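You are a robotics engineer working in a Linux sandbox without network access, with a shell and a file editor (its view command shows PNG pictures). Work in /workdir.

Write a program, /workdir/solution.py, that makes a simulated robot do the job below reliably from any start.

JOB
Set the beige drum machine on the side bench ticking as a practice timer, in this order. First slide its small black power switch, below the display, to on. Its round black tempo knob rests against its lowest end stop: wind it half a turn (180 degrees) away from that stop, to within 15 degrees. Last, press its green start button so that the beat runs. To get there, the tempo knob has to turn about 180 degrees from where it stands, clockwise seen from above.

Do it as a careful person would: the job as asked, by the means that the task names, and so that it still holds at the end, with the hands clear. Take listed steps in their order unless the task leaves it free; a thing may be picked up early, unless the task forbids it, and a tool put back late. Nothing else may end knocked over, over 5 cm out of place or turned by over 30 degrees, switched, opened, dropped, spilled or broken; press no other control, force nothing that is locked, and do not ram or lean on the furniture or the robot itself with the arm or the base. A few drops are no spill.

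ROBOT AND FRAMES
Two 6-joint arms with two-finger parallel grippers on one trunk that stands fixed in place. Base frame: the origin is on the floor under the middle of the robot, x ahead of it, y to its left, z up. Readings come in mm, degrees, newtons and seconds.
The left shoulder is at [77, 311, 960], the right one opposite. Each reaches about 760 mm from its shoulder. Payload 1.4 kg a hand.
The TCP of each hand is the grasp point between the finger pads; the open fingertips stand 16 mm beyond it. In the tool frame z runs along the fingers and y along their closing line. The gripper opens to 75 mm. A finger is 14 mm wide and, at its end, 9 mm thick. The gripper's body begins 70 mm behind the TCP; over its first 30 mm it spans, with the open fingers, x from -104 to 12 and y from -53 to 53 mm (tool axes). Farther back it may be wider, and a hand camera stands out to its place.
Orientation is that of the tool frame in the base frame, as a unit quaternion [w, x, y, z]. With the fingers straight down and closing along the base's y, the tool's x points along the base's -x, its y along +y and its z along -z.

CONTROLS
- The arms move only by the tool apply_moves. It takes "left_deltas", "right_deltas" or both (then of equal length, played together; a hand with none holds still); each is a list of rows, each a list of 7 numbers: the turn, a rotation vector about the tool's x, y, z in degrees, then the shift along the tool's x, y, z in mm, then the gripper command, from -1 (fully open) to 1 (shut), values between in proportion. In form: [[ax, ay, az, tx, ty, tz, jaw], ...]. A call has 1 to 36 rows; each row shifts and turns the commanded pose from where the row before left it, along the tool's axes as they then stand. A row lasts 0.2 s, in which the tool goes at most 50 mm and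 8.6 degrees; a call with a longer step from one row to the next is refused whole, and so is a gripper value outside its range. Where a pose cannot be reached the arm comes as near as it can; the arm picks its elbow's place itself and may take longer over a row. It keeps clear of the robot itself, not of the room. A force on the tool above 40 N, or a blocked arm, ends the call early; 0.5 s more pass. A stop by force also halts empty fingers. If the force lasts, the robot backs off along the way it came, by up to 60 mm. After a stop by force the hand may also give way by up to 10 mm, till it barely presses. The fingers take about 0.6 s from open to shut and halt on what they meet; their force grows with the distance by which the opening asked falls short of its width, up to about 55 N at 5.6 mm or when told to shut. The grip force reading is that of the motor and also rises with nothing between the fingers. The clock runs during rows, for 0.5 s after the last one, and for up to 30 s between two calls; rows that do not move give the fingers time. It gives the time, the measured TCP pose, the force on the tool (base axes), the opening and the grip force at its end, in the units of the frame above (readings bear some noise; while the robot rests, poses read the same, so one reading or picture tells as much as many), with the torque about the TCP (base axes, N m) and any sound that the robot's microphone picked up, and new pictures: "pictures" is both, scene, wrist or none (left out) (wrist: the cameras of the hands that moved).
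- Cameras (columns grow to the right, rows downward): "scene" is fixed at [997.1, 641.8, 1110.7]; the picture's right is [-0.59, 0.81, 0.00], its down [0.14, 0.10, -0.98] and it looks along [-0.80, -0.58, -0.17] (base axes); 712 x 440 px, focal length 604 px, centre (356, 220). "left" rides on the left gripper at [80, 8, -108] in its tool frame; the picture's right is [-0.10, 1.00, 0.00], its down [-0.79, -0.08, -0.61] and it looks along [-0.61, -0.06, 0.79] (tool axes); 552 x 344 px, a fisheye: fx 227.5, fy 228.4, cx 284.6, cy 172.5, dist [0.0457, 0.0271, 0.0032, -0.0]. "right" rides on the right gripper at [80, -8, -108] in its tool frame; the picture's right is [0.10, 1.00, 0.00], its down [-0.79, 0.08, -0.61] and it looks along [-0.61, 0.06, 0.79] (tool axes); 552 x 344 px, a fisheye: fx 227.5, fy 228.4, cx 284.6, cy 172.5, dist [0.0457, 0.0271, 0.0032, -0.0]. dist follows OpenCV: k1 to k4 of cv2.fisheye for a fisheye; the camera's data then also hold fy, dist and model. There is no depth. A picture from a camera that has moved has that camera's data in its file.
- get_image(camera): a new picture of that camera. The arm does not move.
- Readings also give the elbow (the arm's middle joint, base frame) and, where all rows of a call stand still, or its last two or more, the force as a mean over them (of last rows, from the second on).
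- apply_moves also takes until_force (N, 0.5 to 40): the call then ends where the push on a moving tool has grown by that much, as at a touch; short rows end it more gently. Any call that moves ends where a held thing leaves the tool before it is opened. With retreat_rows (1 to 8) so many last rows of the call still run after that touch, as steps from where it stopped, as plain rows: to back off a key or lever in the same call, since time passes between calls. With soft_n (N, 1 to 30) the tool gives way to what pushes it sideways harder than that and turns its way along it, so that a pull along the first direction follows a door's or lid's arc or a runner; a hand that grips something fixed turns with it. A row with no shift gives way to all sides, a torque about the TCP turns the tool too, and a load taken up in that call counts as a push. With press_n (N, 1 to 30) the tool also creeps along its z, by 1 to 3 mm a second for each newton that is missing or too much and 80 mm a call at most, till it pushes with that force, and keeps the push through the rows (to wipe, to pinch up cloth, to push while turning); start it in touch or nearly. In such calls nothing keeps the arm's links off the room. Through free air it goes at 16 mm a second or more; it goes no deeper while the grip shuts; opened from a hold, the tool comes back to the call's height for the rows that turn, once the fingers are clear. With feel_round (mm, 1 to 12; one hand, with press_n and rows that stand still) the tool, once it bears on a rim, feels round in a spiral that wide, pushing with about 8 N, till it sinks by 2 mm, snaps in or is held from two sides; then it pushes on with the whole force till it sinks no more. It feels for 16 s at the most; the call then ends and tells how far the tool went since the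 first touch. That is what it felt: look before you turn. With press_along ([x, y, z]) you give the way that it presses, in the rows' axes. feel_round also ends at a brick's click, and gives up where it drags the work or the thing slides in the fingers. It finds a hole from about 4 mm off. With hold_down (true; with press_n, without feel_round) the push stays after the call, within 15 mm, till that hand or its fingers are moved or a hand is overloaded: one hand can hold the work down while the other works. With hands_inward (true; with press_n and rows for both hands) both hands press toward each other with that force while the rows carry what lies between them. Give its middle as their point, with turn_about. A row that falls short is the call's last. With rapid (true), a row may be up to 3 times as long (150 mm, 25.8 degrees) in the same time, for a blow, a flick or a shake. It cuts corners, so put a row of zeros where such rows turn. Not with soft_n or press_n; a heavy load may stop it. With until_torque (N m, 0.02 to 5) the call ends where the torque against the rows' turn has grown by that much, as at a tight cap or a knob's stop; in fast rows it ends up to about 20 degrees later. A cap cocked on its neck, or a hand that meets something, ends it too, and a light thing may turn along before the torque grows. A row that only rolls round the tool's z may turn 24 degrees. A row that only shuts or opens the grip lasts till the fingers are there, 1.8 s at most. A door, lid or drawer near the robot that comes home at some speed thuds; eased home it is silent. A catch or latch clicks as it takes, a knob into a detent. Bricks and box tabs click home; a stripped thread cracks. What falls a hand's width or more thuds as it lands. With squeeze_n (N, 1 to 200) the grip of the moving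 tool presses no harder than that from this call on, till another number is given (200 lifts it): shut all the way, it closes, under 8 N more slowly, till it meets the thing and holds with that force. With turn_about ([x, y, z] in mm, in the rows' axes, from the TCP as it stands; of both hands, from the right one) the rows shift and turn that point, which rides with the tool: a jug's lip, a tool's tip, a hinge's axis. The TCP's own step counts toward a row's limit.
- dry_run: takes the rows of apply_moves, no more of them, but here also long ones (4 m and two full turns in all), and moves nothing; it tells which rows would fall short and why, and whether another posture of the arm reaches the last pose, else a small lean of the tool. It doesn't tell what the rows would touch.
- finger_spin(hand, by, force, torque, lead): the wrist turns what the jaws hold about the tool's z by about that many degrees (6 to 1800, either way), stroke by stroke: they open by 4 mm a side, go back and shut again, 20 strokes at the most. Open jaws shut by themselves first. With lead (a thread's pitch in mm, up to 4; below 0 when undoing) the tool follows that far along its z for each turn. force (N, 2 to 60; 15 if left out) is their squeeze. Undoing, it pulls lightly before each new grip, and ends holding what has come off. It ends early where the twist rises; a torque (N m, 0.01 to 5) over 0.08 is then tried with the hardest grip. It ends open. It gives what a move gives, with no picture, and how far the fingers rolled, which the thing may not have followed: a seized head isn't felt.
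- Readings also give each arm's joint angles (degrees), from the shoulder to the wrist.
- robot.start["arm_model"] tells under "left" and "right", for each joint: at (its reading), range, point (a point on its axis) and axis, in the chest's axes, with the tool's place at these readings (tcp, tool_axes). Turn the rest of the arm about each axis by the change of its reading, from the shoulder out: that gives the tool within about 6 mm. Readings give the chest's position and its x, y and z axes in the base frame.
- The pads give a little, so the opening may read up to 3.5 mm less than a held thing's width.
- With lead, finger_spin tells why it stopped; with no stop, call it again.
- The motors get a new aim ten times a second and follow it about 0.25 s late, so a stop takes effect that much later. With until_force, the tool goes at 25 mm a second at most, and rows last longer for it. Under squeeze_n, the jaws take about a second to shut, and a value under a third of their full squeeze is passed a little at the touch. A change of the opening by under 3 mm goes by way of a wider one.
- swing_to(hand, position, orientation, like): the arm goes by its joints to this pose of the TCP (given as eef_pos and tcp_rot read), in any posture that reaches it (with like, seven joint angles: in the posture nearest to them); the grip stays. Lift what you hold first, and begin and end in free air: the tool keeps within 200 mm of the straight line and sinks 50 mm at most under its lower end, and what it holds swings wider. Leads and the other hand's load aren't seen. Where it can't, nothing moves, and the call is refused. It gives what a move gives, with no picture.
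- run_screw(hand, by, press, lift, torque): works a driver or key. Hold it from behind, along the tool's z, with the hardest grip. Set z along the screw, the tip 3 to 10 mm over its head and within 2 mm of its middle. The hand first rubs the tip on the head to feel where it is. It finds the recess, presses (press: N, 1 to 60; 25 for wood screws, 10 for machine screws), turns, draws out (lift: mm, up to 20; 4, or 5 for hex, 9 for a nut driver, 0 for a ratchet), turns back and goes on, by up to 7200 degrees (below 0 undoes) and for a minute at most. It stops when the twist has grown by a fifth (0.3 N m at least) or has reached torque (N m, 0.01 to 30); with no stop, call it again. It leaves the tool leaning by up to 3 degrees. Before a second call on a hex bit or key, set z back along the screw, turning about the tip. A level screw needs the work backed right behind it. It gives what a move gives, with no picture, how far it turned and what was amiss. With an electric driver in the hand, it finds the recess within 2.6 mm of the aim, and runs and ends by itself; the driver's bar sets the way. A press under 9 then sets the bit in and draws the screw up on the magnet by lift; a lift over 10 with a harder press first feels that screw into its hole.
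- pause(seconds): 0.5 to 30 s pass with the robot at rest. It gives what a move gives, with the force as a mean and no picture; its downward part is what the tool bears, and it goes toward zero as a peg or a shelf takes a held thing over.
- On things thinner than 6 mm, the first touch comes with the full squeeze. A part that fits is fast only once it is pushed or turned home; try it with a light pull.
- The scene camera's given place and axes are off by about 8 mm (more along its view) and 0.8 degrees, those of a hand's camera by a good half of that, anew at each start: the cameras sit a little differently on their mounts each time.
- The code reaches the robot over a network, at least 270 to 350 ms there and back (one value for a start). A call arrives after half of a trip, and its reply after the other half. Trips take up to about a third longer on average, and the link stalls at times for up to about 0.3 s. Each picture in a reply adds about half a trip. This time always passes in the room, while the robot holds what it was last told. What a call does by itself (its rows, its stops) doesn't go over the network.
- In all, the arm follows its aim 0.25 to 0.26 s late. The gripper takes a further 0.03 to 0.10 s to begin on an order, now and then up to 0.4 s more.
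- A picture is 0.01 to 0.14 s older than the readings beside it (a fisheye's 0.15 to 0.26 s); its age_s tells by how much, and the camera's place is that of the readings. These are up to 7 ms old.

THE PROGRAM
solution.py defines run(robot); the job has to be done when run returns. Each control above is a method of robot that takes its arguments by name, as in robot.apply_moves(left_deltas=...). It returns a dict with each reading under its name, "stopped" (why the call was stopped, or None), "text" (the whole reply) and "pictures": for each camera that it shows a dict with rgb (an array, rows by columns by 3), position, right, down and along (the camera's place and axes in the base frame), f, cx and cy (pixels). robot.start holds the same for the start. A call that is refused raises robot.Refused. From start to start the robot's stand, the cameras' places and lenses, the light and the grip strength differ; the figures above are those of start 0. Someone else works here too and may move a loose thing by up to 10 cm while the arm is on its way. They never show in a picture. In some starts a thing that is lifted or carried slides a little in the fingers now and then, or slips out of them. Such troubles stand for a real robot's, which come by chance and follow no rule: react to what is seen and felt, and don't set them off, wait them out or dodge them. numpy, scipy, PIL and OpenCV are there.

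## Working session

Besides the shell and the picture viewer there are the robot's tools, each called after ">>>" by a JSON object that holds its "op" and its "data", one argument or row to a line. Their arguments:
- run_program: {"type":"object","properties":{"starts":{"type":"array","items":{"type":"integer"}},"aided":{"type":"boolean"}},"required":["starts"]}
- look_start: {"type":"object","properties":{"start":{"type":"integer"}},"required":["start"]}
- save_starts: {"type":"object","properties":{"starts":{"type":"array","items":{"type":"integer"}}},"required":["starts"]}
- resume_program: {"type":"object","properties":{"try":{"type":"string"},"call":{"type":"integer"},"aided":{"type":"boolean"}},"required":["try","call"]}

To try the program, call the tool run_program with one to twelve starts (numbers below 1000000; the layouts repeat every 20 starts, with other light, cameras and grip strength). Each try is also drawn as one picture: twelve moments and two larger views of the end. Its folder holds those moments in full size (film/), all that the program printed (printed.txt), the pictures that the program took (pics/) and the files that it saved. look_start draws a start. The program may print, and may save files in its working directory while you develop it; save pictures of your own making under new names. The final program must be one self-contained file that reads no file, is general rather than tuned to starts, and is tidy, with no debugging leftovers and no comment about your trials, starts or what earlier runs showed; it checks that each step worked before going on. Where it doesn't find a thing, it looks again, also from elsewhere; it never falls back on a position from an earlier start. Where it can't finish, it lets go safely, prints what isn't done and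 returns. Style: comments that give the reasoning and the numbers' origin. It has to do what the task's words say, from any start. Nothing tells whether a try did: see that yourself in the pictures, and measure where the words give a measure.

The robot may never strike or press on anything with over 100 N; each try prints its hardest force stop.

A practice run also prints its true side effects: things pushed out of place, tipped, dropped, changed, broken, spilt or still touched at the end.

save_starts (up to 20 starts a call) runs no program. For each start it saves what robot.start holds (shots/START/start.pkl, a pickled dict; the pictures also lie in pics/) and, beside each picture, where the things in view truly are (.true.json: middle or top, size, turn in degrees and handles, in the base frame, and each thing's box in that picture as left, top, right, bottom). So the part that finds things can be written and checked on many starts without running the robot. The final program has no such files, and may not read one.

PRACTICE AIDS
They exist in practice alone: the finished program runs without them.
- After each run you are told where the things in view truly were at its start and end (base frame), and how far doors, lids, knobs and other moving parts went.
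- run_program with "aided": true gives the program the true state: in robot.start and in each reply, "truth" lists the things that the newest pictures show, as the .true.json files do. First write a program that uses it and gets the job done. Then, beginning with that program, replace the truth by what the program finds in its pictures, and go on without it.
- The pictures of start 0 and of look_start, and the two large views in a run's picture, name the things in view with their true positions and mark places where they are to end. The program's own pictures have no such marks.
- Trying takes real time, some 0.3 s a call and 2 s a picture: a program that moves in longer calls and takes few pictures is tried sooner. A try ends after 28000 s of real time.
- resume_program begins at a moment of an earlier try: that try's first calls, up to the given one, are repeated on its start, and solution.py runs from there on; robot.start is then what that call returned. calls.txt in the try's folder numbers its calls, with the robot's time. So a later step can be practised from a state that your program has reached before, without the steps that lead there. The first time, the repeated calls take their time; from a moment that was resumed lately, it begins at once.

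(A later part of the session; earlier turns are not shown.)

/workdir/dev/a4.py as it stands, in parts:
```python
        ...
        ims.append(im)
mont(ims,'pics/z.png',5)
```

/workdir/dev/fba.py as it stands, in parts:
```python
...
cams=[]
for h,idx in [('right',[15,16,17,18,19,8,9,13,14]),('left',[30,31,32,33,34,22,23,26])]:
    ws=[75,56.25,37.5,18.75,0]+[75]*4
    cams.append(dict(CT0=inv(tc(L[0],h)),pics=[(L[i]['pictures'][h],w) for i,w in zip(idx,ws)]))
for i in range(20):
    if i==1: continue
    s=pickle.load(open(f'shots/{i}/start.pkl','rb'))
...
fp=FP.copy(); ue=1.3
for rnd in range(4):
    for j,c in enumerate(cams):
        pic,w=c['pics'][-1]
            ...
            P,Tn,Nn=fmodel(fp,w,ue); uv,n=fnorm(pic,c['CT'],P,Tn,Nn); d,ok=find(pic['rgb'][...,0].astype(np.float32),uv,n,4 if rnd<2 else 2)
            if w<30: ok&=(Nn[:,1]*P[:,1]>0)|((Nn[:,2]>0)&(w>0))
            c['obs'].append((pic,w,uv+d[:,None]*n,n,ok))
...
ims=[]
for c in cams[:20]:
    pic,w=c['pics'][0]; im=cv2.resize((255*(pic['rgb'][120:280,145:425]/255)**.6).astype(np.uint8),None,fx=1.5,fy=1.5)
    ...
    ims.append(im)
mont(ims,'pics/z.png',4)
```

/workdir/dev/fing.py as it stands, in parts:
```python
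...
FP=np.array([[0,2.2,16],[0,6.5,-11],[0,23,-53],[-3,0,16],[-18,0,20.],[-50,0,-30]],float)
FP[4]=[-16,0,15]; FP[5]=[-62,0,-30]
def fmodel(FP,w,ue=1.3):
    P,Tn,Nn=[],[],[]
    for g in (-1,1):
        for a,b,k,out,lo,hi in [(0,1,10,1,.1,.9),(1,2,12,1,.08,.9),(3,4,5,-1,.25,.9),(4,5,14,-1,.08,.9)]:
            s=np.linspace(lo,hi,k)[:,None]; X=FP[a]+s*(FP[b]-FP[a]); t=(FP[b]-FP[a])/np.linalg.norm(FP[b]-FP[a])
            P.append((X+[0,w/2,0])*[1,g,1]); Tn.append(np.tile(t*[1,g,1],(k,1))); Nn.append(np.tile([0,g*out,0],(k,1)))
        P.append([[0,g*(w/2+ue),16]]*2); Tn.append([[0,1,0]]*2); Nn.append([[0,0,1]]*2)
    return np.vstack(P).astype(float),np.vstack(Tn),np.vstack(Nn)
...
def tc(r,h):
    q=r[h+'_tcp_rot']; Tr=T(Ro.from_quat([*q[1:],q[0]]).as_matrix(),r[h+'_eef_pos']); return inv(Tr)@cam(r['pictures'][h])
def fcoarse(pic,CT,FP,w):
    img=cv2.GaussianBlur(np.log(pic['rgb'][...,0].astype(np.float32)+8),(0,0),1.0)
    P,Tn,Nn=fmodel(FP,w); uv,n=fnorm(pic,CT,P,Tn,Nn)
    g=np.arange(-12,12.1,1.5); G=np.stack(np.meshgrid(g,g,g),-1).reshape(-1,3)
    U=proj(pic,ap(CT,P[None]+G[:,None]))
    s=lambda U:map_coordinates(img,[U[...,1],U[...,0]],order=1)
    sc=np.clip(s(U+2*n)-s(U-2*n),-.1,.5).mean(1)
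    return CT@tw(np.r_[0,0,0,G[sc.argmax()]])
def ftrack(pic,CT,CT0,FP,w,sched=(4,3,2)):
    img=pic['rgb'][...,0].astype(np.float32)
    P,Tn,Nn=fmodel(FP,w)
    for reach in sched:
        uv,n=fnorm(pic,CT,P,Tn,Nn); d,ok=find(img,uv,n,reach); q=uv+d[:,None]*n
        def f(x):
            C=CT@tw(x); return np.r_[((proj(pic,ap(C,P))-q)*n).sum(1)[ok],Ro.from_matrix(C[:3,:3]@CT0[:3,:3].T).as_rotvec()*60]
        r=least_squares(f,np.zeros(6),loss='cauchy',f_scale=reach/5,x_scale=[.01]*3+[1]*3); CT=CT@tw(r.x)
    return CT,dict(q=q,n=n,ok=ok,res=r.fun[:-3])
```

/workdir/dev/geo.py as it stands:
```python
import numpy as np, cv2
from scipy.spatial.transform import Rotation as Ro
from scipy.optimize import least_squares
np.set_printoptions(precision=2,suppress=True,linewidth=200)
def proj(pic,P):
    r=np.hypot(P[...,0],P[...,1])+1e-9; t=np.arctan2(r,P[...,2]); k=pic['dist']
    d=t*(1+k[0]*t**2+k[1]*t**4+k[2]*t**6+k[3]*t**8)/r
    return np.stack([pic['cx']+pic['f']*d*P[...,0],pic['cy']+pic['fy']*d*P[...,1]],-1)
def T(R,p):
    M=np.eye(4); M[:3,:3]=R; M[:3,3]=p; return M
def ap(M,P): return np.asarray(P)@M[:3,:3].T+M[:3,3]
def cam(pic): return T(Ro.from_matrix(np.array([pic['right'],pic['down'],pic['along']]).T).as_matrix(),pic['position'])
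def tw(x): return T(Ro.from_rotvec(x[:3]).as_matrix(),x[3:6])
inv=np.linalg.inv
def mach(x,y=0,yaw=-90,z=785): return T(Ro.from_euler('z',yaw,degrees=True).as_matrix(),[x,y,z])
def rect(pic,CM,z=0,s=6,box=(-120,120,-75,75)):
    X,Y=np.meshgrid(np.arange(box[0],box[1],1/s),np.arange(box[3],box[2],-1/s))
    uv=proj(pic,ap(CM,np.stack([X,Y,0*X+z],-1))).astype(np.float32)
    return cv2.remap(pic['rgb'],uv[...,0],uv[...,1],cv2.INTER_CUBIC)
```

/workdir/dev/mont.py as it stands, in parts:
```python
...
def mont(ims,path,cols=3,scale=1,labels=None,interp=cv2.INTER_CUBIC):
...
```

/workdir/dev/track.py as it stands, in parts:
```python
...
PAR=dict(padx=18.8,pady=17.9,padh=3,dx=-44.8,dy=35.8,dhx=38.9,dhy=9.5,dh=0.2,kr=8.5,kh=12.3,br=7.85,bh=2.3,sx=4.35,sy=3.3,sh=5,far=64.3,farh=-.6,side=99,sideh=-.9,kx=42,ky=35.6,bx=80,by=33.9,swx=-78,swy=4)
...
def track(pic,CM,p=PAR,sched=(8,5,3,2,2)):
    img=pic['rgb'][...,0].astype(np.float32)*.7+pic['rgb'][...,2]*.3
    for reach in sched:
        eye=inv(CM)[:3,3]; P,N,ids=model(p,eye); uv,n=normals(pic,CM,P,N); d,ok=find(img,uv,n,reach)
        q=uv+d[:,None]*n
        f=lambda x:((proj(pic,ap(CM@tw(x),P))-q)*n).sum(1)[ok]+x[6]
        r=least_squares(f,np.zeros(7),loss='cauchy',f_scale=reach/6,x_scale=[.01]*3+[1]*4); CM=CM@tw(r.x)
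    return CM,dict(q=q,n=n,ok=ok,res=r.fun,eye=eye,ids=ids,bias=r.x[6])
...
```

```bash
cd /workdir; python3 - <<'E'
import re
s=open('dev/fing.py').read()
s=s.replace("FP[4]=[-16,0,15]; FP[5]=[-62,0,-30]","FP=np.array([[1,2.3,16],[.35,7.6,-11],[.5,24.8,-53],[-9,0,16],[-16,-.4,6],[-62,3,-39]],float)\ndef feat(pic): return np.maximum(pic['rgb'].astype(np.float32)@np.float32([1,0,-.7]),0)+4")
s=s.replace("np.log(pic['rgb'][...,0].astype(np.float32)+8)","np.log(feat(pic))").replace("img=pic['rgb'][...,0].astype(np.float32)\n","img=feat(pic)\n").replace("P[None]+G[:,None]","P[None]+G[:,None]").replace("np.stack(np.meshgrid(g,g,g),-1).reshape(-1,3)","np.stack(np.meshgrid(g+4.5,g,g),-1).reshape(-1,3)")
open('dev/fing.py','w').write(s)
s=open('dev/fba.py').read()
s=s.replace("for i in range(20):\n    if i==1: continue","""for n in (6,7,8):
    L=pickle.load(open(f'runs/004_start{n}/log.pkl','rb'))
    for h,idx in [('right',[3,4,5,6,7,2]),('left',[61,62,63,64,65,60])]:
        cams.append(dict(CT0=inv(tc(L[0],h)),pics=[(L[i]['pictures'][h],w) for i,w in zip(idx,[75,56.25,37.5,18.75,0,75])]))
for i in range(20):
    if i in (1,6,7,8): continue""").replace("pic['rgb'][...,0].astype(np.float32)","feat(pic)").replace("range(4):\n    for j,c","range(5):\n    for j,c").replace("cams[:20]","cams").replace("'pics/z.png',4","'pics/z.png',5").replace("1.5","1.25")
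s+="""
for j,c in enumerate(cams[:8]):
    print(j,O[j],[np.round([np.median((((proj(pic,ap(c['CT'],P))-q)*n).sum(1))[ok&m]) if (ok&m).any() else 0 for P,_,Nn in [fmodel(fp,w)] for m in (Nn[:,1]*P[:,1]>0,Nn[:,1]*P[:,1]<0,Nn[:,2]>0)],2).tolist() for pic,w,q,n,ok in c['obs'][:5]])
"""
open('dev/fba.py','w').write(s)
E
time python3 dev/fba.py
```

```text
0.15283830232005036  
 [[  0.33   2.6   16.  ]
 [  0.27   7.43 -11.  ]
 [  0.61  24.55 -53.  ]
 [-11.85   0.49  16.  ]
 [-16.    -0.28  10.08]
 [-62.     2.78 -39.01]] 
mean [ 5.7  -0.44 -1.72] [4.1  3.02 4.51] [15.38  5.74  9.97] [[-1.92 -1.29  3.89]
 [ 2.44 -3.76 -0.5 ]] [ 0.01 -0.2  -0.05] [0.33 0.32 0.32]
0.14450061655322188  
 [[  0.68   2.46  16.  ]
 [  0.4    7.4  -11.  ]
 [  0.98  24.22 -53.  ]
 [-11.9    0.51  16.  ]
 [-16.    -0.47   8.04]
 [-62.     2.92 -38.91]] 
mean [ 5.47 -0.46 -1.27] [4.11 3.02 4.49] [15.22  5.72 10.19] [[-2.14 -1.31  4.28]
 [ 2.23 -3.74 -0.1 ]] [ 0.06 -0.18 -0.05] [0.33 0.3  0.33]
0.12723507274354207  
 [[  0.41   2.81  16.  ]
 [  0.22   7.7  -11.  ]
 [  0.62  24.74 -53.  ]
 [-11.48   0.63  16.  ]
 [-16.    -0.42   7.45]
 [-62.     3.05 -38.99]] 
mean [ 5.17 -0.45 -0.81] [4.12 3.04 4.5 ] [14.92  5.86 10.61] [[-2.47 -1.27  4.76]
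 [ 1.92 -3.79  0.36]] [ 0.04 -0.17 -0.05] [0.29 0.23 0.31]
0.1256657949989327  
 [[  0.46   2.82  16.  ]
 [  0.26   7.71 -11.  ]
 [  0.66  24.75 -53.  ]
 [-11.32   0.61  16.  ]
 [-16.    -0.42   7.31]
 [-62.     3.07 -39.03]] 
mean [ 5.12 -0.45 -0.76] [4.12 3.03 4.51] [14.87  5.86 10.62] [[-2.52 -1.27  4.82]
 [ 1.86 -3.78  0.42]] [ 0.04 -0.17 -0.05] [0.29 0.23 0.31]
0.12529113978623918  
 [[  0.46   2.82  16.  ]
 [  0.26   7.71 -11.  ]
 [  0.65  24.76 -53.  ]
 [-11.28   0.61  16.  ]
 [-16.    -0.42   7.34]
 [-62.     3.07 -39.01]] 
mean [ 5.12 -0.45 -0.76] [4.12 3.03 4.51] [14.87  5.86 10.62] [[-2.53 -1.27  4.82]
 [ 1.86 -3.78  0.42]] [ 0.04 -0.17 -0.05] [0.29 0.23 0.31]
0 [-2.53 -1.27  4.82] [[0.05, 0.03, -0.16], [0.31, -0.18, -0.02], [-0.15, 0.34, -0.05], [0.05, 0.0, -0.12], [2.03, 0.0, 0.0]]
1 [ 1.86 -3.78  0.42] [[-0.02, 0.02, -0.07], [0.21, -0.27, -0.05], [-0.24, 0.34, 0.16], [0.06, 0.0, -0.06], [2.17, 0.0, 0.0]]
2 [ 8.88 -4.12 -5.85] [[-0.01, -0.01, 0.1], [0.24, -0.21, -0.07], [-0.28, 0.19, 0.12], [-0.06, 0.0, -0.2], [2.24, 0.0, 0.0]]
3 [ 4.68  3.56 -1.48] [[-0.01, -0.02, 0.05], [0.24, -0.32, -0.04], [-0.26, 0.11, 0.02], [-0.05, 0.0, -0.15], [2.13, 0.0, 0.0]]
4 [14.87 -2.79 -8.68] [[0.04, 0.04, -0.08], [0.26, -0.19, -0.16], [-0.2, 0.36, -0.25], [0.01, 0.0, -0.29], [2.27, 0.0, 0.0]]
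5 [ 3.99  5.27 -3.05] [[-0.03, -0.05, -0.05], [0.19, -0.24, 0.12], [-0.3, 0.3, 0.1], [0.01, 0.0, -0.07], [2.12, 0.0, 0.0]]
6 [ 5.62  0.82 -2.16] [[0.02, 0.05, 0.07], [0.23, -0.24, -0.1], [-0.26, 0.22, -0.09], [0.0, 0.0, -0.07], [2.22, 0.0, 0.0]]
7 [-1.02 -4.52  1.31] [[-0.05, -0.0, 0.21], [0.19, -0.25, 0.08], [-0.21, 0.31, 0.16], [-0.02, 0.0, -0.02], [2.03, 0.0, 0.0]]
real	0m52.998s
user	0m51.287s
sys	0m1.595s
```

View /workdir/pics/z.png

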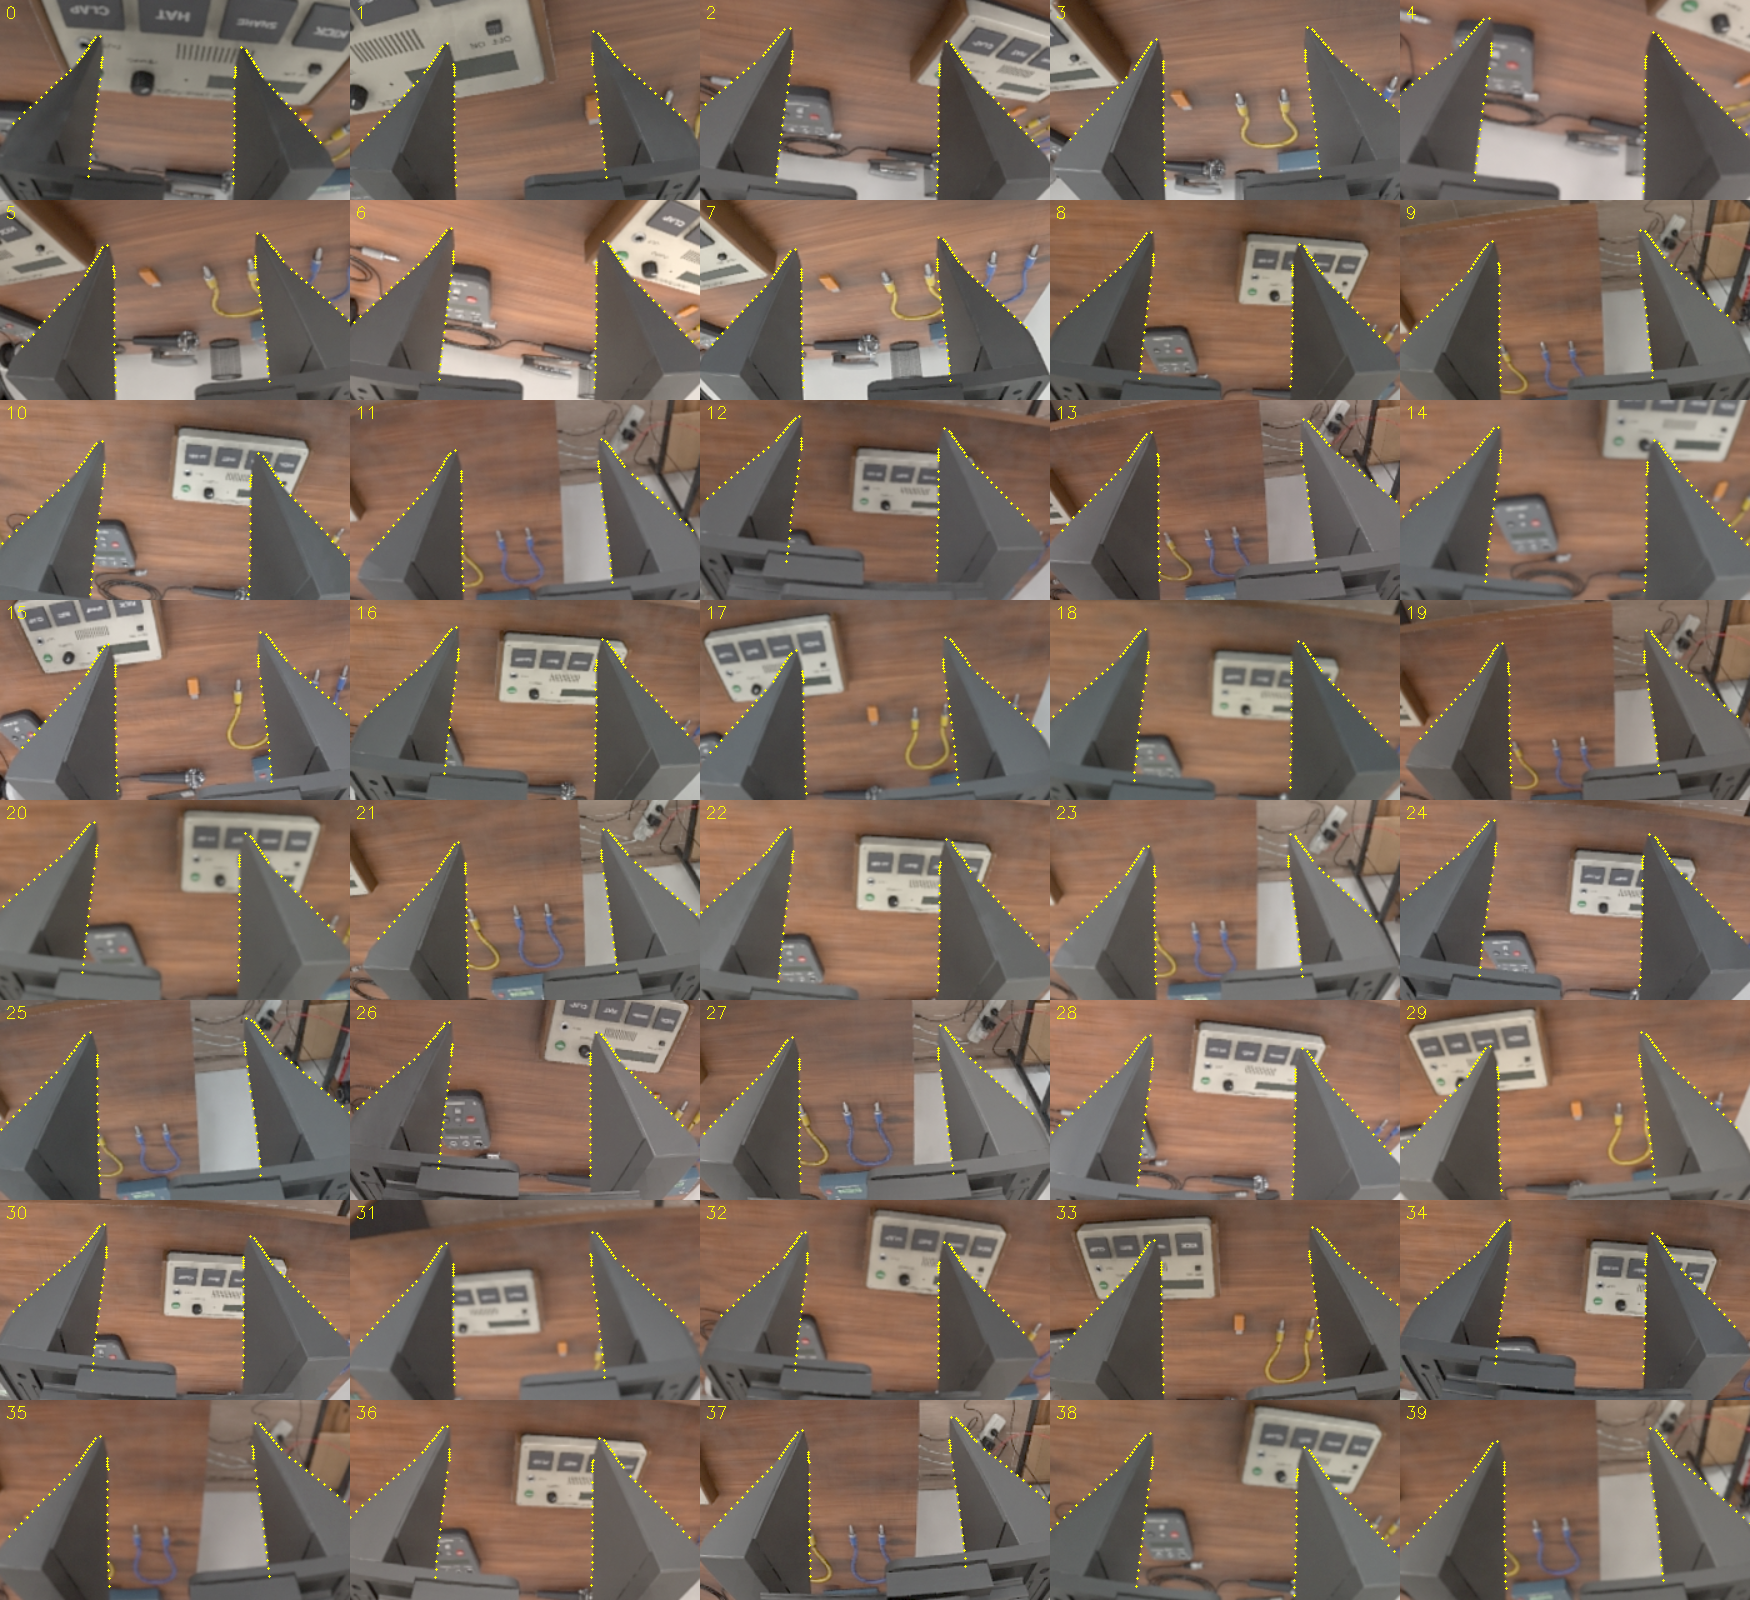

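```bash
cd /workdir; sed -i 's/\[75,56.25,37.5,18.75,0\]+/[75,55.9,38.15,18.95,-2.6]+/; s/\[75,56.25,37.5,18.75,0,75\]/[75,55.9,38.15,18.95,-2.6,75]/; s/if w<30: ok&=/if w<0: ok\&=False\n            if w<30: ok\&=/' dev/fba.py; python3 dev/fba.py | tail -18
cat > dev/a7.py <<'E'
import sys; sys.path.insert(0,'dev')
from track import *; from mont import *
import pickle
p,V=pickle.load(open('dev/ba1.pkl','rb'))
ims=[]
for i,pic,CM in V:
    CM,_=track(pic,CM,PAR,(2,2))
    if i in (4,6,7,8,10,11,13,14,25,29):
        for z in (12,13,14):
            im=rect(pic,CM,z,10,(30,54,24,48)); im=(255*(im/255)**.6).astype(np.uint8)
            cv2.circle(im,(120,120),85,(255,255,0),1); cv2.line(im,(120,120),(40,200),(255,0,0),1); ims.append(im)
mont(ims,'pics/z.png',6)
E
python3 dev/a7.py
```

```text
 [ 2.23 -3.75 -0.13]] [ 0.04 -0.16 -0.05] [0.29 0.24 0.31]
0.1001818613636182  
 [[  0.5    2.59  16.  ]
 [  0.28   7.51 -11.  ]
 [  0.63  24.61 -53.  ]
 [-10.6    0.33  16.  ]
 [-16.    -0.65   6.82]
 [-62.     2.79 -40.11]] 
mean [ 5.46 -0.46 -1.26] [4.1  3.02 4.47] [15.17  5.76 10.08] [[-2.12 -1.3   4.2 ]
 [ 2.24 -3.75 -0.15]] [ 0.04 -0.16 -0.05] [0.29 0.24 0.32]
0 [-2.12 -1.3   4.2 ] [[0.05, 0.02, -0.17], [0.01, 0.17, 0.0], [0.19, 0.09, -0.11], [-0.0, 0.0, -0.17], [0, 0, 0]]
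1 [ 2.24 -3.75 -0.15] [[-0.02, -0.01, -0.09], [-0.08, 0.12, -0.01], [0.12, 0.04, 0.06], [-0.0, 0.0, -0.03], [0, 0, 0]]
2 [ 9.24 -4.15 -6.36] [[0.02, -0.07, 0.09], [-0.05, 0.17, -0.02], [0.08, -0.12, 0.05], [-0.09, 0.0, -0.16], [0, 0, 0]]
3 [ 5.03  3.6  -1.96] [[0.0, -0.05, 0.01], [-0.04, 0.05, 0.05], [0.11, -0.19, 0.02], [-0.07, 0.0, -0.09], [0, 0, 0]]
4 [15.17 -2.83 -9.18] [[0.05, 0.01, -0.12], [-0.03, 0.16, -0.12], [0.15, 0.02, -0.21], [-0.02, 0.0, -0.26], [0, 0, 0]]
5 [ 4.41  5.3  -3.65] [[-0.0, -0.13, -0.06], [-0.07, 0.08, 0.17], [0.1, 0.01, 0.07], [-0.03, 0.0, -0.03], [0, 0, 0]]
6 [ 6.01  0.75 -2.78] [[0.05, -0.0, 0.04], [-0.07, 0.13, -0.06], [0.11, -0.09, -0.14], [-0.04, 0.0, -0.07], [0, 0, 0]]
7 [-0.54 -4.43  0.55] [[-0.03, -0.04, 0.16], [-0.06, 0.06, 0.07], [0.12, 0.01, 0.03], [-0.11, 0.0, -0.06], [0, 0, 0]]
```

View /workdir/pics/z.png

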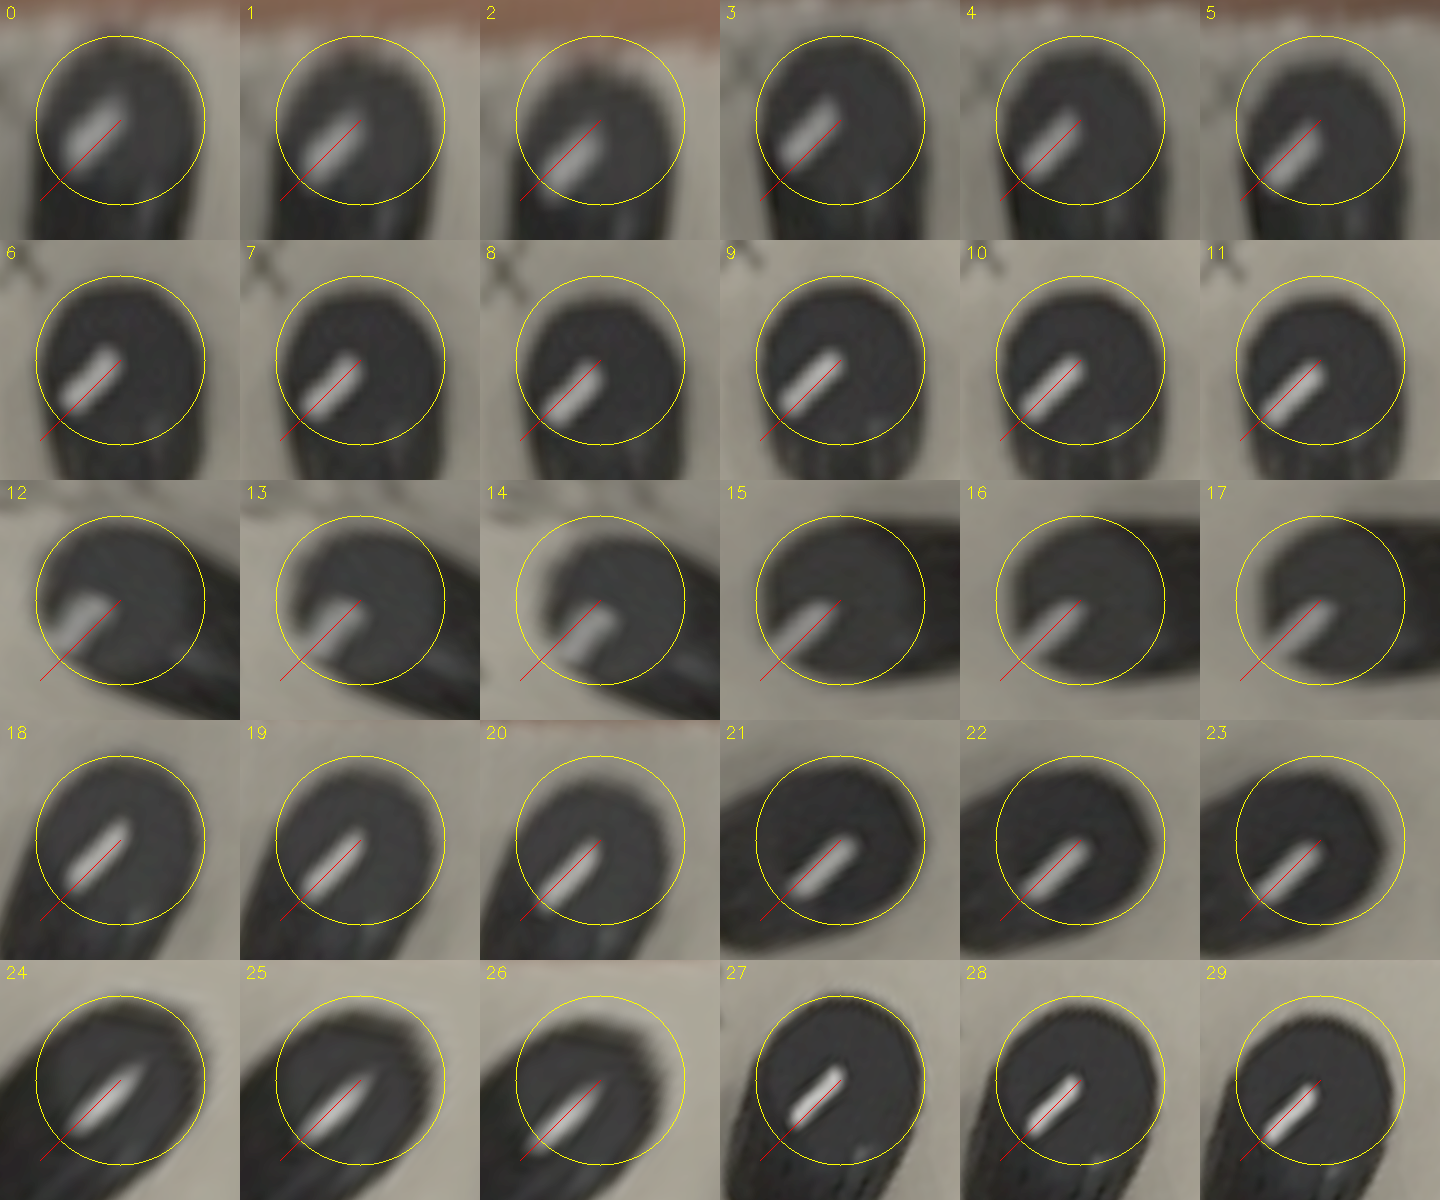

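```bash
cd /workdir; ls; ls dev runs; cat dev/geo.py dev/track.py
```

```text
dev
pics
runs
shots
solution.py
start0
dev:
a1.py
a2.py
a3.py
a4.py
a5.py
a6.py
a7.py
ba.py
ba1.pkl
fba.py
fing.py
fp.pkl
geo.py
head.py
kin.py
mont.py
track.py
views1.pkl

runs:
002_start0
003_start1
004_start6
004_start7
004_start8
import numpy as np, cv2
from scipy.spatial.transform import Rotation as Ro
from scipy.optimize import least_squares
np.set_printoptions(precision=2,suppress=True,linewidth=200)
def proj(pic,P):
    r=np.hypot(P[...,0],P[...,1])+1e-9; t=np.arctan2(r,P[...,2]); k=pic['dist']
    d=t*(1+k[0]*t**2+k[1]*t**4+k[2]*t**6+k[3]*t**8)/r
    return np.stack([pic['cx']+pic['f']*d*P[...,0],pic['cy']+pic['fy']*d*P[...,1]],-1)
def T(R,p):
    M=np.eye(4); M[:3,:3]=R; M[:3,3]=p; return M
def ap(M,P): return np.asarray(P)@M[:3,:3].T+M[:3,3]
def cam(pic): return T(Ro.from_matrix(np.array([pic['right'],pic['down'],pic['along']]).T).as_matrix(),pic['position'])
def tw(x): return T(Ro.from_rotvec(x[:3]).as_matrix(),x[3:6])
inv=np.linalg.inv
def mach(x,y=0,yaw=-90,z=785): return T(Ro.from_euler('z',yaw,degrees=True).as_matrix(),[x,y,z])
def rect(pic,CM,z=0,s=6,box=(-120,120,-75,75)):
    X,Y=np.meshgrid(np.arange(box[0],box[1],1/s),np.arange(box[3],box[2],-1/s))
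    uv=proj(pic,ap(CM,np.stack([X,Y,0*X+z],-1))).astype(np.float32)
    return cv2.remap(pic['rgb'],uv[...,0],uv[...,1],cv2.INTER_CUBIC)
from geo import *
from scipy.ndimage import map_coordinates, gaussian_filter1d
PAR=dict(padx=18.8,pady=17.9,padh=3,dx=-44.8,dy=35.8,dhx=38.9,dhy=9.5,dh=0.2,kr=8.5,kh=12.3,br=7.85,bh=2.3,sx=4.35,sy=3.3,sh=5,far=64.3,farh=-.6,side=99,sideh=-.9,kx=42,ky=35.6,bx=80,by=33.9,swx=-78,swy=4)
def box(c,hx,hy,h,eye,step=4,inset=2):
    P,N=[],[]
    for n,t,a,b in [((1,0),(0,1),hx,hy),((-1,0),(0,1),hx,hy),((0,1),(1,0),hy,hx),((0,-1),(1,0),hy,hx)]:
        k=2 if b<6 else 5 if b<12 else 9 if b<25 else 17
        s=np.linspace(-(b-inset),b-inset,k)
        xy=np.array(c)+np.array(n)*a+s[:,None]*t
        z=np.where((eye[:2]-xy)@n>0,0,h)
        P.append(np.c_[xy,z]); N.append(np.tile([*n,0],(k,1)))
    return np.vstack(P),np.vstack(N)
def cyl(c,r,h,eye,k=20):
    a=np.arange(k)*2*np.pi/k; n=np.c_[np.cos(a),np.sin(a)]; xy=np.array(c)+r*n
    return np.c_[xy,np.where(((eye[:2]-xy)*n).sum(1)>0,0,h)],np.c_[n,0*a]
def model(p,eye,sw=0):
    parts=[box((x,-36),p['padx'],p['pady'],p['padh'],eye,inset=3) for x in (-69,-23,23,69)]
    parts.append(box((p['dx'],p['dy']),p['dhx'],p['dhy'],p['dh'],eye))
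    parts.append(cyl((p['kx'],p['ky']),p['kr'],p['kh'],eye))
    parts.append(cyl((p['bx'],p['by']),p['br'],p['bh'],eye))
    parts.append(box((p['swx']+sw,p['swy']),p['sx'],p['sy'],p['sh'],eye))
    s=np.linspace(-90,90,19); parts.append((np.c_[s,0*s+p['far'],0*s+p['farh']],np.tile([0,-1,0],(19,1))))
    s=np.linspace(-55,55,12)
    for g in (-1,1): parts.append((np.c_[0*s+g*p['side'],s,0*s+p['sideh']],np.tile([-g,0,0],(12,1))))
    ids=np.concatenate([[i]*len(a[0]) for i,a in enumerate(parts)])
    return np.vstack([a[0] for a in parts]),np.vstack([a[1] for a in parts]).astype(float),ids
def normals(pic,CM,P,N):
    uv=proj(pic,ap(CM,P)); t=proj(pic,ap(CM,P+.5*np.cross([0,0,1],N)))-uv; o=proj(pic,ap(CM,P+.5*N))-uv
    n=np.c_[t[:,1],-t[:,0]]; n/=np.linalg.norm(n,axis=1)[:,None]; n*=np.sign((n*o).sum(1))[:,None]
    return uv,n
def find(img,uv,n,reach):
    s=np.arange(-reach-2,reach+2.01,.25)
    q=uv[:,None]+s[None,:,None]*n[:,None]; t=np.c_[-n[:,1],n[:,0]][:,None]
    prof=np.mean([map_coordinates(img,[(q+k*t)[...,1],(q+k*t)[...,0]],order=1,cval=np.nan) for k in (-.7,0,.7)],0)
    ok=np.isfinite(prof).all(1); prof=np.nan_to_num(prof)
    g=gaussian_filter1d(prof,2.4,axis=1,order=1,mode='nearest')*4
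    k=np.argmax((g*np.exp(-.5*(s/(1.2*reach))**2))[:,8:-8],1)+8
    r=np.arange(len(k))
    for _ in range(2): k=np.clip(k+(g[r,k+1]>g[r,k])*1-(g[r,k-1]>g[r,k])*1,7,len(s)-8)
    a,b,c=g[r,k-1],g[r,k],g[r,k+1]
    d=s[k]+.25*np.clip(.5*(a-c)/np.minimum(a-2*b+c,-1e-9),-1,1)
    lo,hi=prof[r,k-7],prof[r,k+7]
    ok&=(hi>1.45*lo+4)&(lo>3)
    return d,ok
def track(pic,CM,p=PAR,sched=(8,5,3,2,2)):
    img=pic['rgb'][...,0].astype(np.float32)*.7+pic['rgb'][...,2]*.3
    for reach in sched:
        eye=inv(CM)[:3,3]; P,N,ids=model(p,eye); uv,n=normals(pic,CM,P,N); d,ok=find(img,uv,n,reach)
        q=uv+d[:,None]*n
        f=lambda x:((proj(pic,ap(CM@tw(x),P))-q)*n).sum(1)[ok]+x[6]
        r=least_squares(f,np.zeros(7),loss='cauchy',f_scale=reach/6,x_scale=[.01]*3+[1]*4); CM=CM@tw(r.x)
    return CM,dict(q=q,n=n,ok=ok,res=r.fun,eye=eye,ids=ids,bias=r.x[6])
def draw(pic,CM,p=PAR,s=3,info=None):
    im=cv2.resize(pic['rgb'],None,fx=s,fy=s,interpolation=cv2.INTER_CUBIC)
    P,N,_=model(p,inv(CM)[:3,3])
    for k,u in enumerate(proj(pic,ap(CM,P))): cv2.circle(im,tuple(int(round(v)) for v in ((u+.5)*s-.5)),1,(255,255,0) if info is None or info['ok'][k] else (255,0,0),-1)
    return im
```

```bash
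cd /workdir; cat dev/fing.py dev/kin.py dev/head.py dev/mont.py; echo ------; cat solution.py | tail -60
```

```text
from track import *
FP=np.array([[0,2.2,16],[0,6.5,-11],[0,23,-53],[-3,0,16],[-18,0,20.],[-50,0,-30]],float)
FP=np.array([[1,2.3,16],[.35,7.6,-11],[.5,24.8,-53],[-9,0,16],[-16,-.4,6],[-62,3,-39]],float)
def feat(pic): return np.maximum(pic['rgb'].astype(np.float32)@np.float32([1,0,-.7]),0)+4
def fmodel(FP,w,ue=1.3):
    P,Tn,Nn=[],[],[]
    for g in (-1,1):
        for a,b,k,out,lo,hi in [(0,1,10,1,.1,.9),(1,2,12,1,.08,.9),(3,4,5,-1,.25,.9),(4,5,14,-1,.08,.9)]:
            s=np.linspace(lo,hi,k)[:,None]; X=FP[a]+s*(FP[b]-FP[a]); t=(FP[b]-FP[a])/np.linalg.norm(FP[b]-FP[a])
            P.append((X+[0,w/2,0])*[1,g,1]); Tn.append(np.tile(t*[1,g,1],(k,1))); Nn.append(np.tile([0,g*out,0],(k,1)))
        P.append([[0,g*(w/2+ue),16]]*2); Tn.append([[0,1,0]]*2); Nn.append([[0,0,1]]*2)
    return np.vstack(P).astype(float),np.vstack(Tn),np.vstack(Nn)
def fnorm(pic,CT,P,Tn,Nn):
    uv=proj(pic,ap(CT,P)); t=proj(pic,ap(CT,P+.5*Tn))-uv; o=proj(pic,ap(CT,P+.5*Nn))-uv
    n=np.c_[t[:,1],-t[:,0]]; n/=np.linalg.norm(n,axis=1)[:,None]; n*=np.sign((n*o).sum(1))[:,None]
    return uv,n
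def tc(r,h):
    q=r[h+'_tcp_rot']; Tr=T(Ro.from_quat([*q[1:],q[0]]).as_matrix(),r[h+'_eef_pos']); return inv(Tr)@cam(r['pictures'][h])
def fcoarse(pic,CT,FP,w):
    img=cv2.GaussianBlur(np.log(feat(pic)),(0,0),1.0)
    P,Tn,Nn=fmodel(FP,w); uv,n=fnorm(pic,CT,P,Tn,Nn)
    g=np.arange(-12,12.1,1.5); G=np.stack(np.meshgrid(g+4.5,g,g),-1).reshape(-1,3)
    U=proj(pic,ap(CT,P[None]+G[:,None]))
    s=lambda U:map_coordinates(img,[U[...,1],U[...,0]],order=1)
    sc=np.clip(s(U+2*n)-s(U-2*n),-.1,.5).mean(1)
    return CT@tw(np.r_[0,0,0,G[sc.argmax()]])
def ftrack(pic,CT,CT0,FP,w,sched=(4,3,2)):
    img=feat(pic)
    P,Tn,Nn=fmodel(FP,w)
    for reach in sched:
        uv,n=fnorm(pic,CT,P,Tn,Nn); d,ok=find(img,uv,n,reach); q=uv+d[:,None]*n
        def f(x):
            C=CT@tw(x); return np.r_[((proj(pic,ap(C,P))-q)*n).sum(1)[ok],Ro.from_matrix(C[:3,:3]@CT0[:3,:3].T).as_rotvec()*60]
        r=least_squares(f,np.zeros(6),loss='cauchy',f_scale=reach/5,x_scale=[.01]*3+[1]*3); CT=CT@tw(r.x)
    return CT,dict(q=q,n=n,ok=ok,res=r.fun[:-3])
import numpy as np
from scipy.spatial.transform import Rotation as Ro
from scipy.optimize import least_squares
class Arm:
    def __init__(s,start,h):
        m=start['arm_model'][h]; s.idx=[i for i,a in enumerate(m['axis']) if np.any(a)]
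        s.at=np.array(m['at'])[s.idx]; s.rng=np.array(m['range'])[s.idx]; s.pt=np.array(m['point'])[s.idx]; s.ax=np.array(m['axis'])[s.idx]
        s.ax/=np.linalg.norm(s.ax,axis=1)[:,None]
        s.tcp=np.array(m['tcp']); s.R=Ro.from_matrix(np.array(m['tool_axes']).T).as_matrix()
        s.c=np.array(start['chest position']); s.C=np.array(start['chest axes']).T
    def fk(s,q):
        R,p=s.R,s.tcp
        for i in range(5,-1,-1):
            T=Ro.from_rotvec(s.ax[i]*np.radians(q[i]-s.at[i])).as_matrix()
            R=T@R; p=T@(p-s.pt[i])+s.pt[i]
        return s.C@R,s.C@p+s.c
    def ik(s,R,p,q0=None):
        def f(q):
            Rq,pq=s.fk(q); return np.r_[pq-p,200*Ro.from_matrix(Rq@R.T).as_rotvec()]
        r=least_squares(f,np.clip(s.at if q0 is None else q0,s.rng[:,0]+.01,s.rng[:,1]-.01),bounds=s.rng.T)
        return r.x,np.linalg.norm(r.fun)
import numpy as np, pickle
from scipy.spatial.transform import Rotation as Ro
np.set_printoptions(precision=2,suppress=True,linewidth=200)
LOG=[]
def pose(r,h):
    q=r[h+'_tcp_rot']; return Ro.from_quat([*q[1:],q[0]]).as_matrix(), np.array(r[h+'_eef_pos'])
DOWN=np.diag([-1.,1,-1])
Ry=lambda a:Ro.from_euler('y',a,degrees=True).as_matrix()
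Rz=lambda a:Ro.from_euler('z',a,degrees=True).as_matrix()
def ori(yaw,lean): return Rz(yaw)@Ry(-lean)@DOWN
class H:
    def __init__(s,robot,h):
        s.robot=robot; s.h=h; s.R,s.p=pose(robot.start,h); s.r=robot.start
    def go(s,p,R,jaw,pics='wrist',hold=2,step=25,**kw):
        h=s.h; p=np.array(p,float)
        rv=Ro.from_matrix(s.R.T@R).as_rotvec()
        n=int(max(1,np.ceil(np.linalg.norm(p-s.p)/step),np.ceil(np.degrees(np.linalg.norm(rv))/7)))
        rows=[];Ri=s.R
        for i in range(n):
            rows.append([*np.degrees(rv/n),*(Ri.T@(p-s.p)/n),jaw]); Ri=Ri@Ro.from_rotvec(rv/n).as_matrix()
        rows+=[[0]*6+[jaw]]*hold
        r=s.robot.apply_moves(**{h+'_deltas':[[float(x) for x in w] for w in rows]},pictures=pics,**kw)
        s.R,s.p=R,p; s.r=r
        Rm,pm=pose(r,h)
        print(len(LOG),h,'cmd',p,'err',pm-p,'roterr',np.degrees(Ro.from_matrix(Rm@R.T).as_rotvec()),r[h+'_wrist_force'],r[h+'_gripper_width'],r['stopped'],[l for l in r['text'].split('\n') if 'reach' in l or 'sound' in l])
        r=dict(r); r['cmd']=(h,R,p,jaw); LOG.append(r); return r
def truth(r,n): return [t for t in r['truth'] if t['name']==n][0]
import numpy as np, cv2
def mont(ims,path,cols=3,scale=1,labels=None,interp=cv2.INTER_CUBIC):
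    ims=[cv2.resize(i,None,fx=scale,fy=scale,interpolation=interp) if scale!=1 else i.copy() for i in ims]
    ims=[np.dstack([i]*3) if i.ndim==2 else i for i in ims]
    h=max(i.shape[0] for i in ims); w=max(i.shape[1] for i in ims); rows=-(-len(ims)//cols)
    W=np.zeros((h*rows,w*cols,3),np.uint8)
    for k,i in enumerate(ims):
        i=np.ascontiguousarray(i)
        cv2.putText(i,str(labels[k] if labels else k),(5,18),0,.55,(255,255,0),1)
        W[k//cols*h:k//cols*h+i.shape[0],k%cols*w:k%cols*w+i.shape[1]]=i
    cv2.imwrite(path,W[...,::-1])
------
import numpy as np, pickle
from scipy.spatial.transform import Rotation as Ro
np.set_printoptions(precision=2,suppress=True,linewidth=200)
LOG=[]
def pose(r,h):
    q=r[h+'_tcp_rot']; return Ro.from_quat([*q[1:],q[0]]).as_matrix(), np.array(r[h+'_eef_pos'])
DOWN=np.diag([-1.,1,-1])
Ry=lambda a:Ro.from_euler('y',a,degrees=True).as_matrix()
Rz=lambda a:Ro.from_euler('z',a,degrees=True).as_matrix()
def ori(yaw,lean): return Rz(yaw)@Ry(-lean)@DOWN
class H:
    def __init__(s,robot,h):
        s.robot=robot; s.h=h; s.R,s.p=pose(robot.start,h); s.r=robot.start
    def go(s,p,R,jaw,pics='wrist',hold=2,step=25,**kw):
        h=s.h; p=np.array(p,float)
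        rv=Ro.from_matrix(s.R.T@R).as_rotvec()
        n=int(max(1,np.ceil(np.linalg.norm(p-s.p)/step),np.ceil(np.degrees(np.linalg.norm(rv))/7)))
        rows=[];Ri=s.R
        for i in range(n):
            rows.append([*np.degrees(rv/n),*(Ri.T@(p-s.p)/n),jaw]); Ri=Ri@Ro.from_rotvec(rv/n).as_matrix()
        rows+=[[0]*6+[jaw]]*hold
        r=s.robot.apply_moves(**{h+'_deltas':[[float(x) for x in w] for w in rows]},pictures=pics,**kw)
        s.R,s.p=R,p; s.r=r
        Rm,pm=pose(r,h)
        print(len(LOG),h,'cmd',p,'err',pm-p,'roterr',np.degrees(Ro.from_matrix(Rm@R.T).as_rotvec()),r[h+'_wrist_force'],r[h+'_gripper_width'],r['stopped'],[l for l in r['text'].split('\n') if 'reach' in l or 'sound' in l])
        r=dict(r); r['cmd']=(h,R,p,jaw); LOG.append(r); return r
def truth(r,n): return [t for t in r['truth'] if t['name']==n][0]
def run(robot):
    LOG.append(robot.start)
    M=np.array(truth(robot.start,'drum machine')['centre'])
    A=H(robot,'right'); B=H(robot,'left')
    B.go([262,460,1022],DOWN,-1,'none')
    A.go([370,-150,930],ori(10,20),-1)
    for j in [-1,-.5,0,.5,1]:
        A.go([400,-200,880],ori(10,20),j,hold=5)
    K=M+[36,-42,70]
    A.go(K+[0,0,30],ori(28,20),-1)
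    A.go(K,ori(28,20),-1)
    R=ori(28,20)
    for k in range(3): A.go(K,R,-1,'none',hold=5)
    print('z steps')
    for dz in [-1,-2,-3,-4,-2,0,2,4,6,8,10,8,6,4,2,0,-2,-4]: A.go(K+[0,0,dz],R,-1,'none')
    print('y steps')
    for d in [1,2,3,4,5,6,5,4,3,2,1,0,-1,-2]: A.go(K+[-.47*d,.88*d,-4],R,-1,'none')
    print('x steps')
    for d in [1,2,3,4,5,6,5,4,3,2,1,0,-1,-2]: A.go(K+[.88*d,.47*d,-4],R,-1,'none')
    A.go(K+[0,0,30],ori(28,20),-1)
    B.go([350,330,930],ori(0,20),-1)
    for j in [-1,-.5,0,.5,1]:
        B.go([M[0]-60,250,870],ori(-10,20),j,hold=5)
    pickle.dump(LOG,open('log.pkl','wb'))
```

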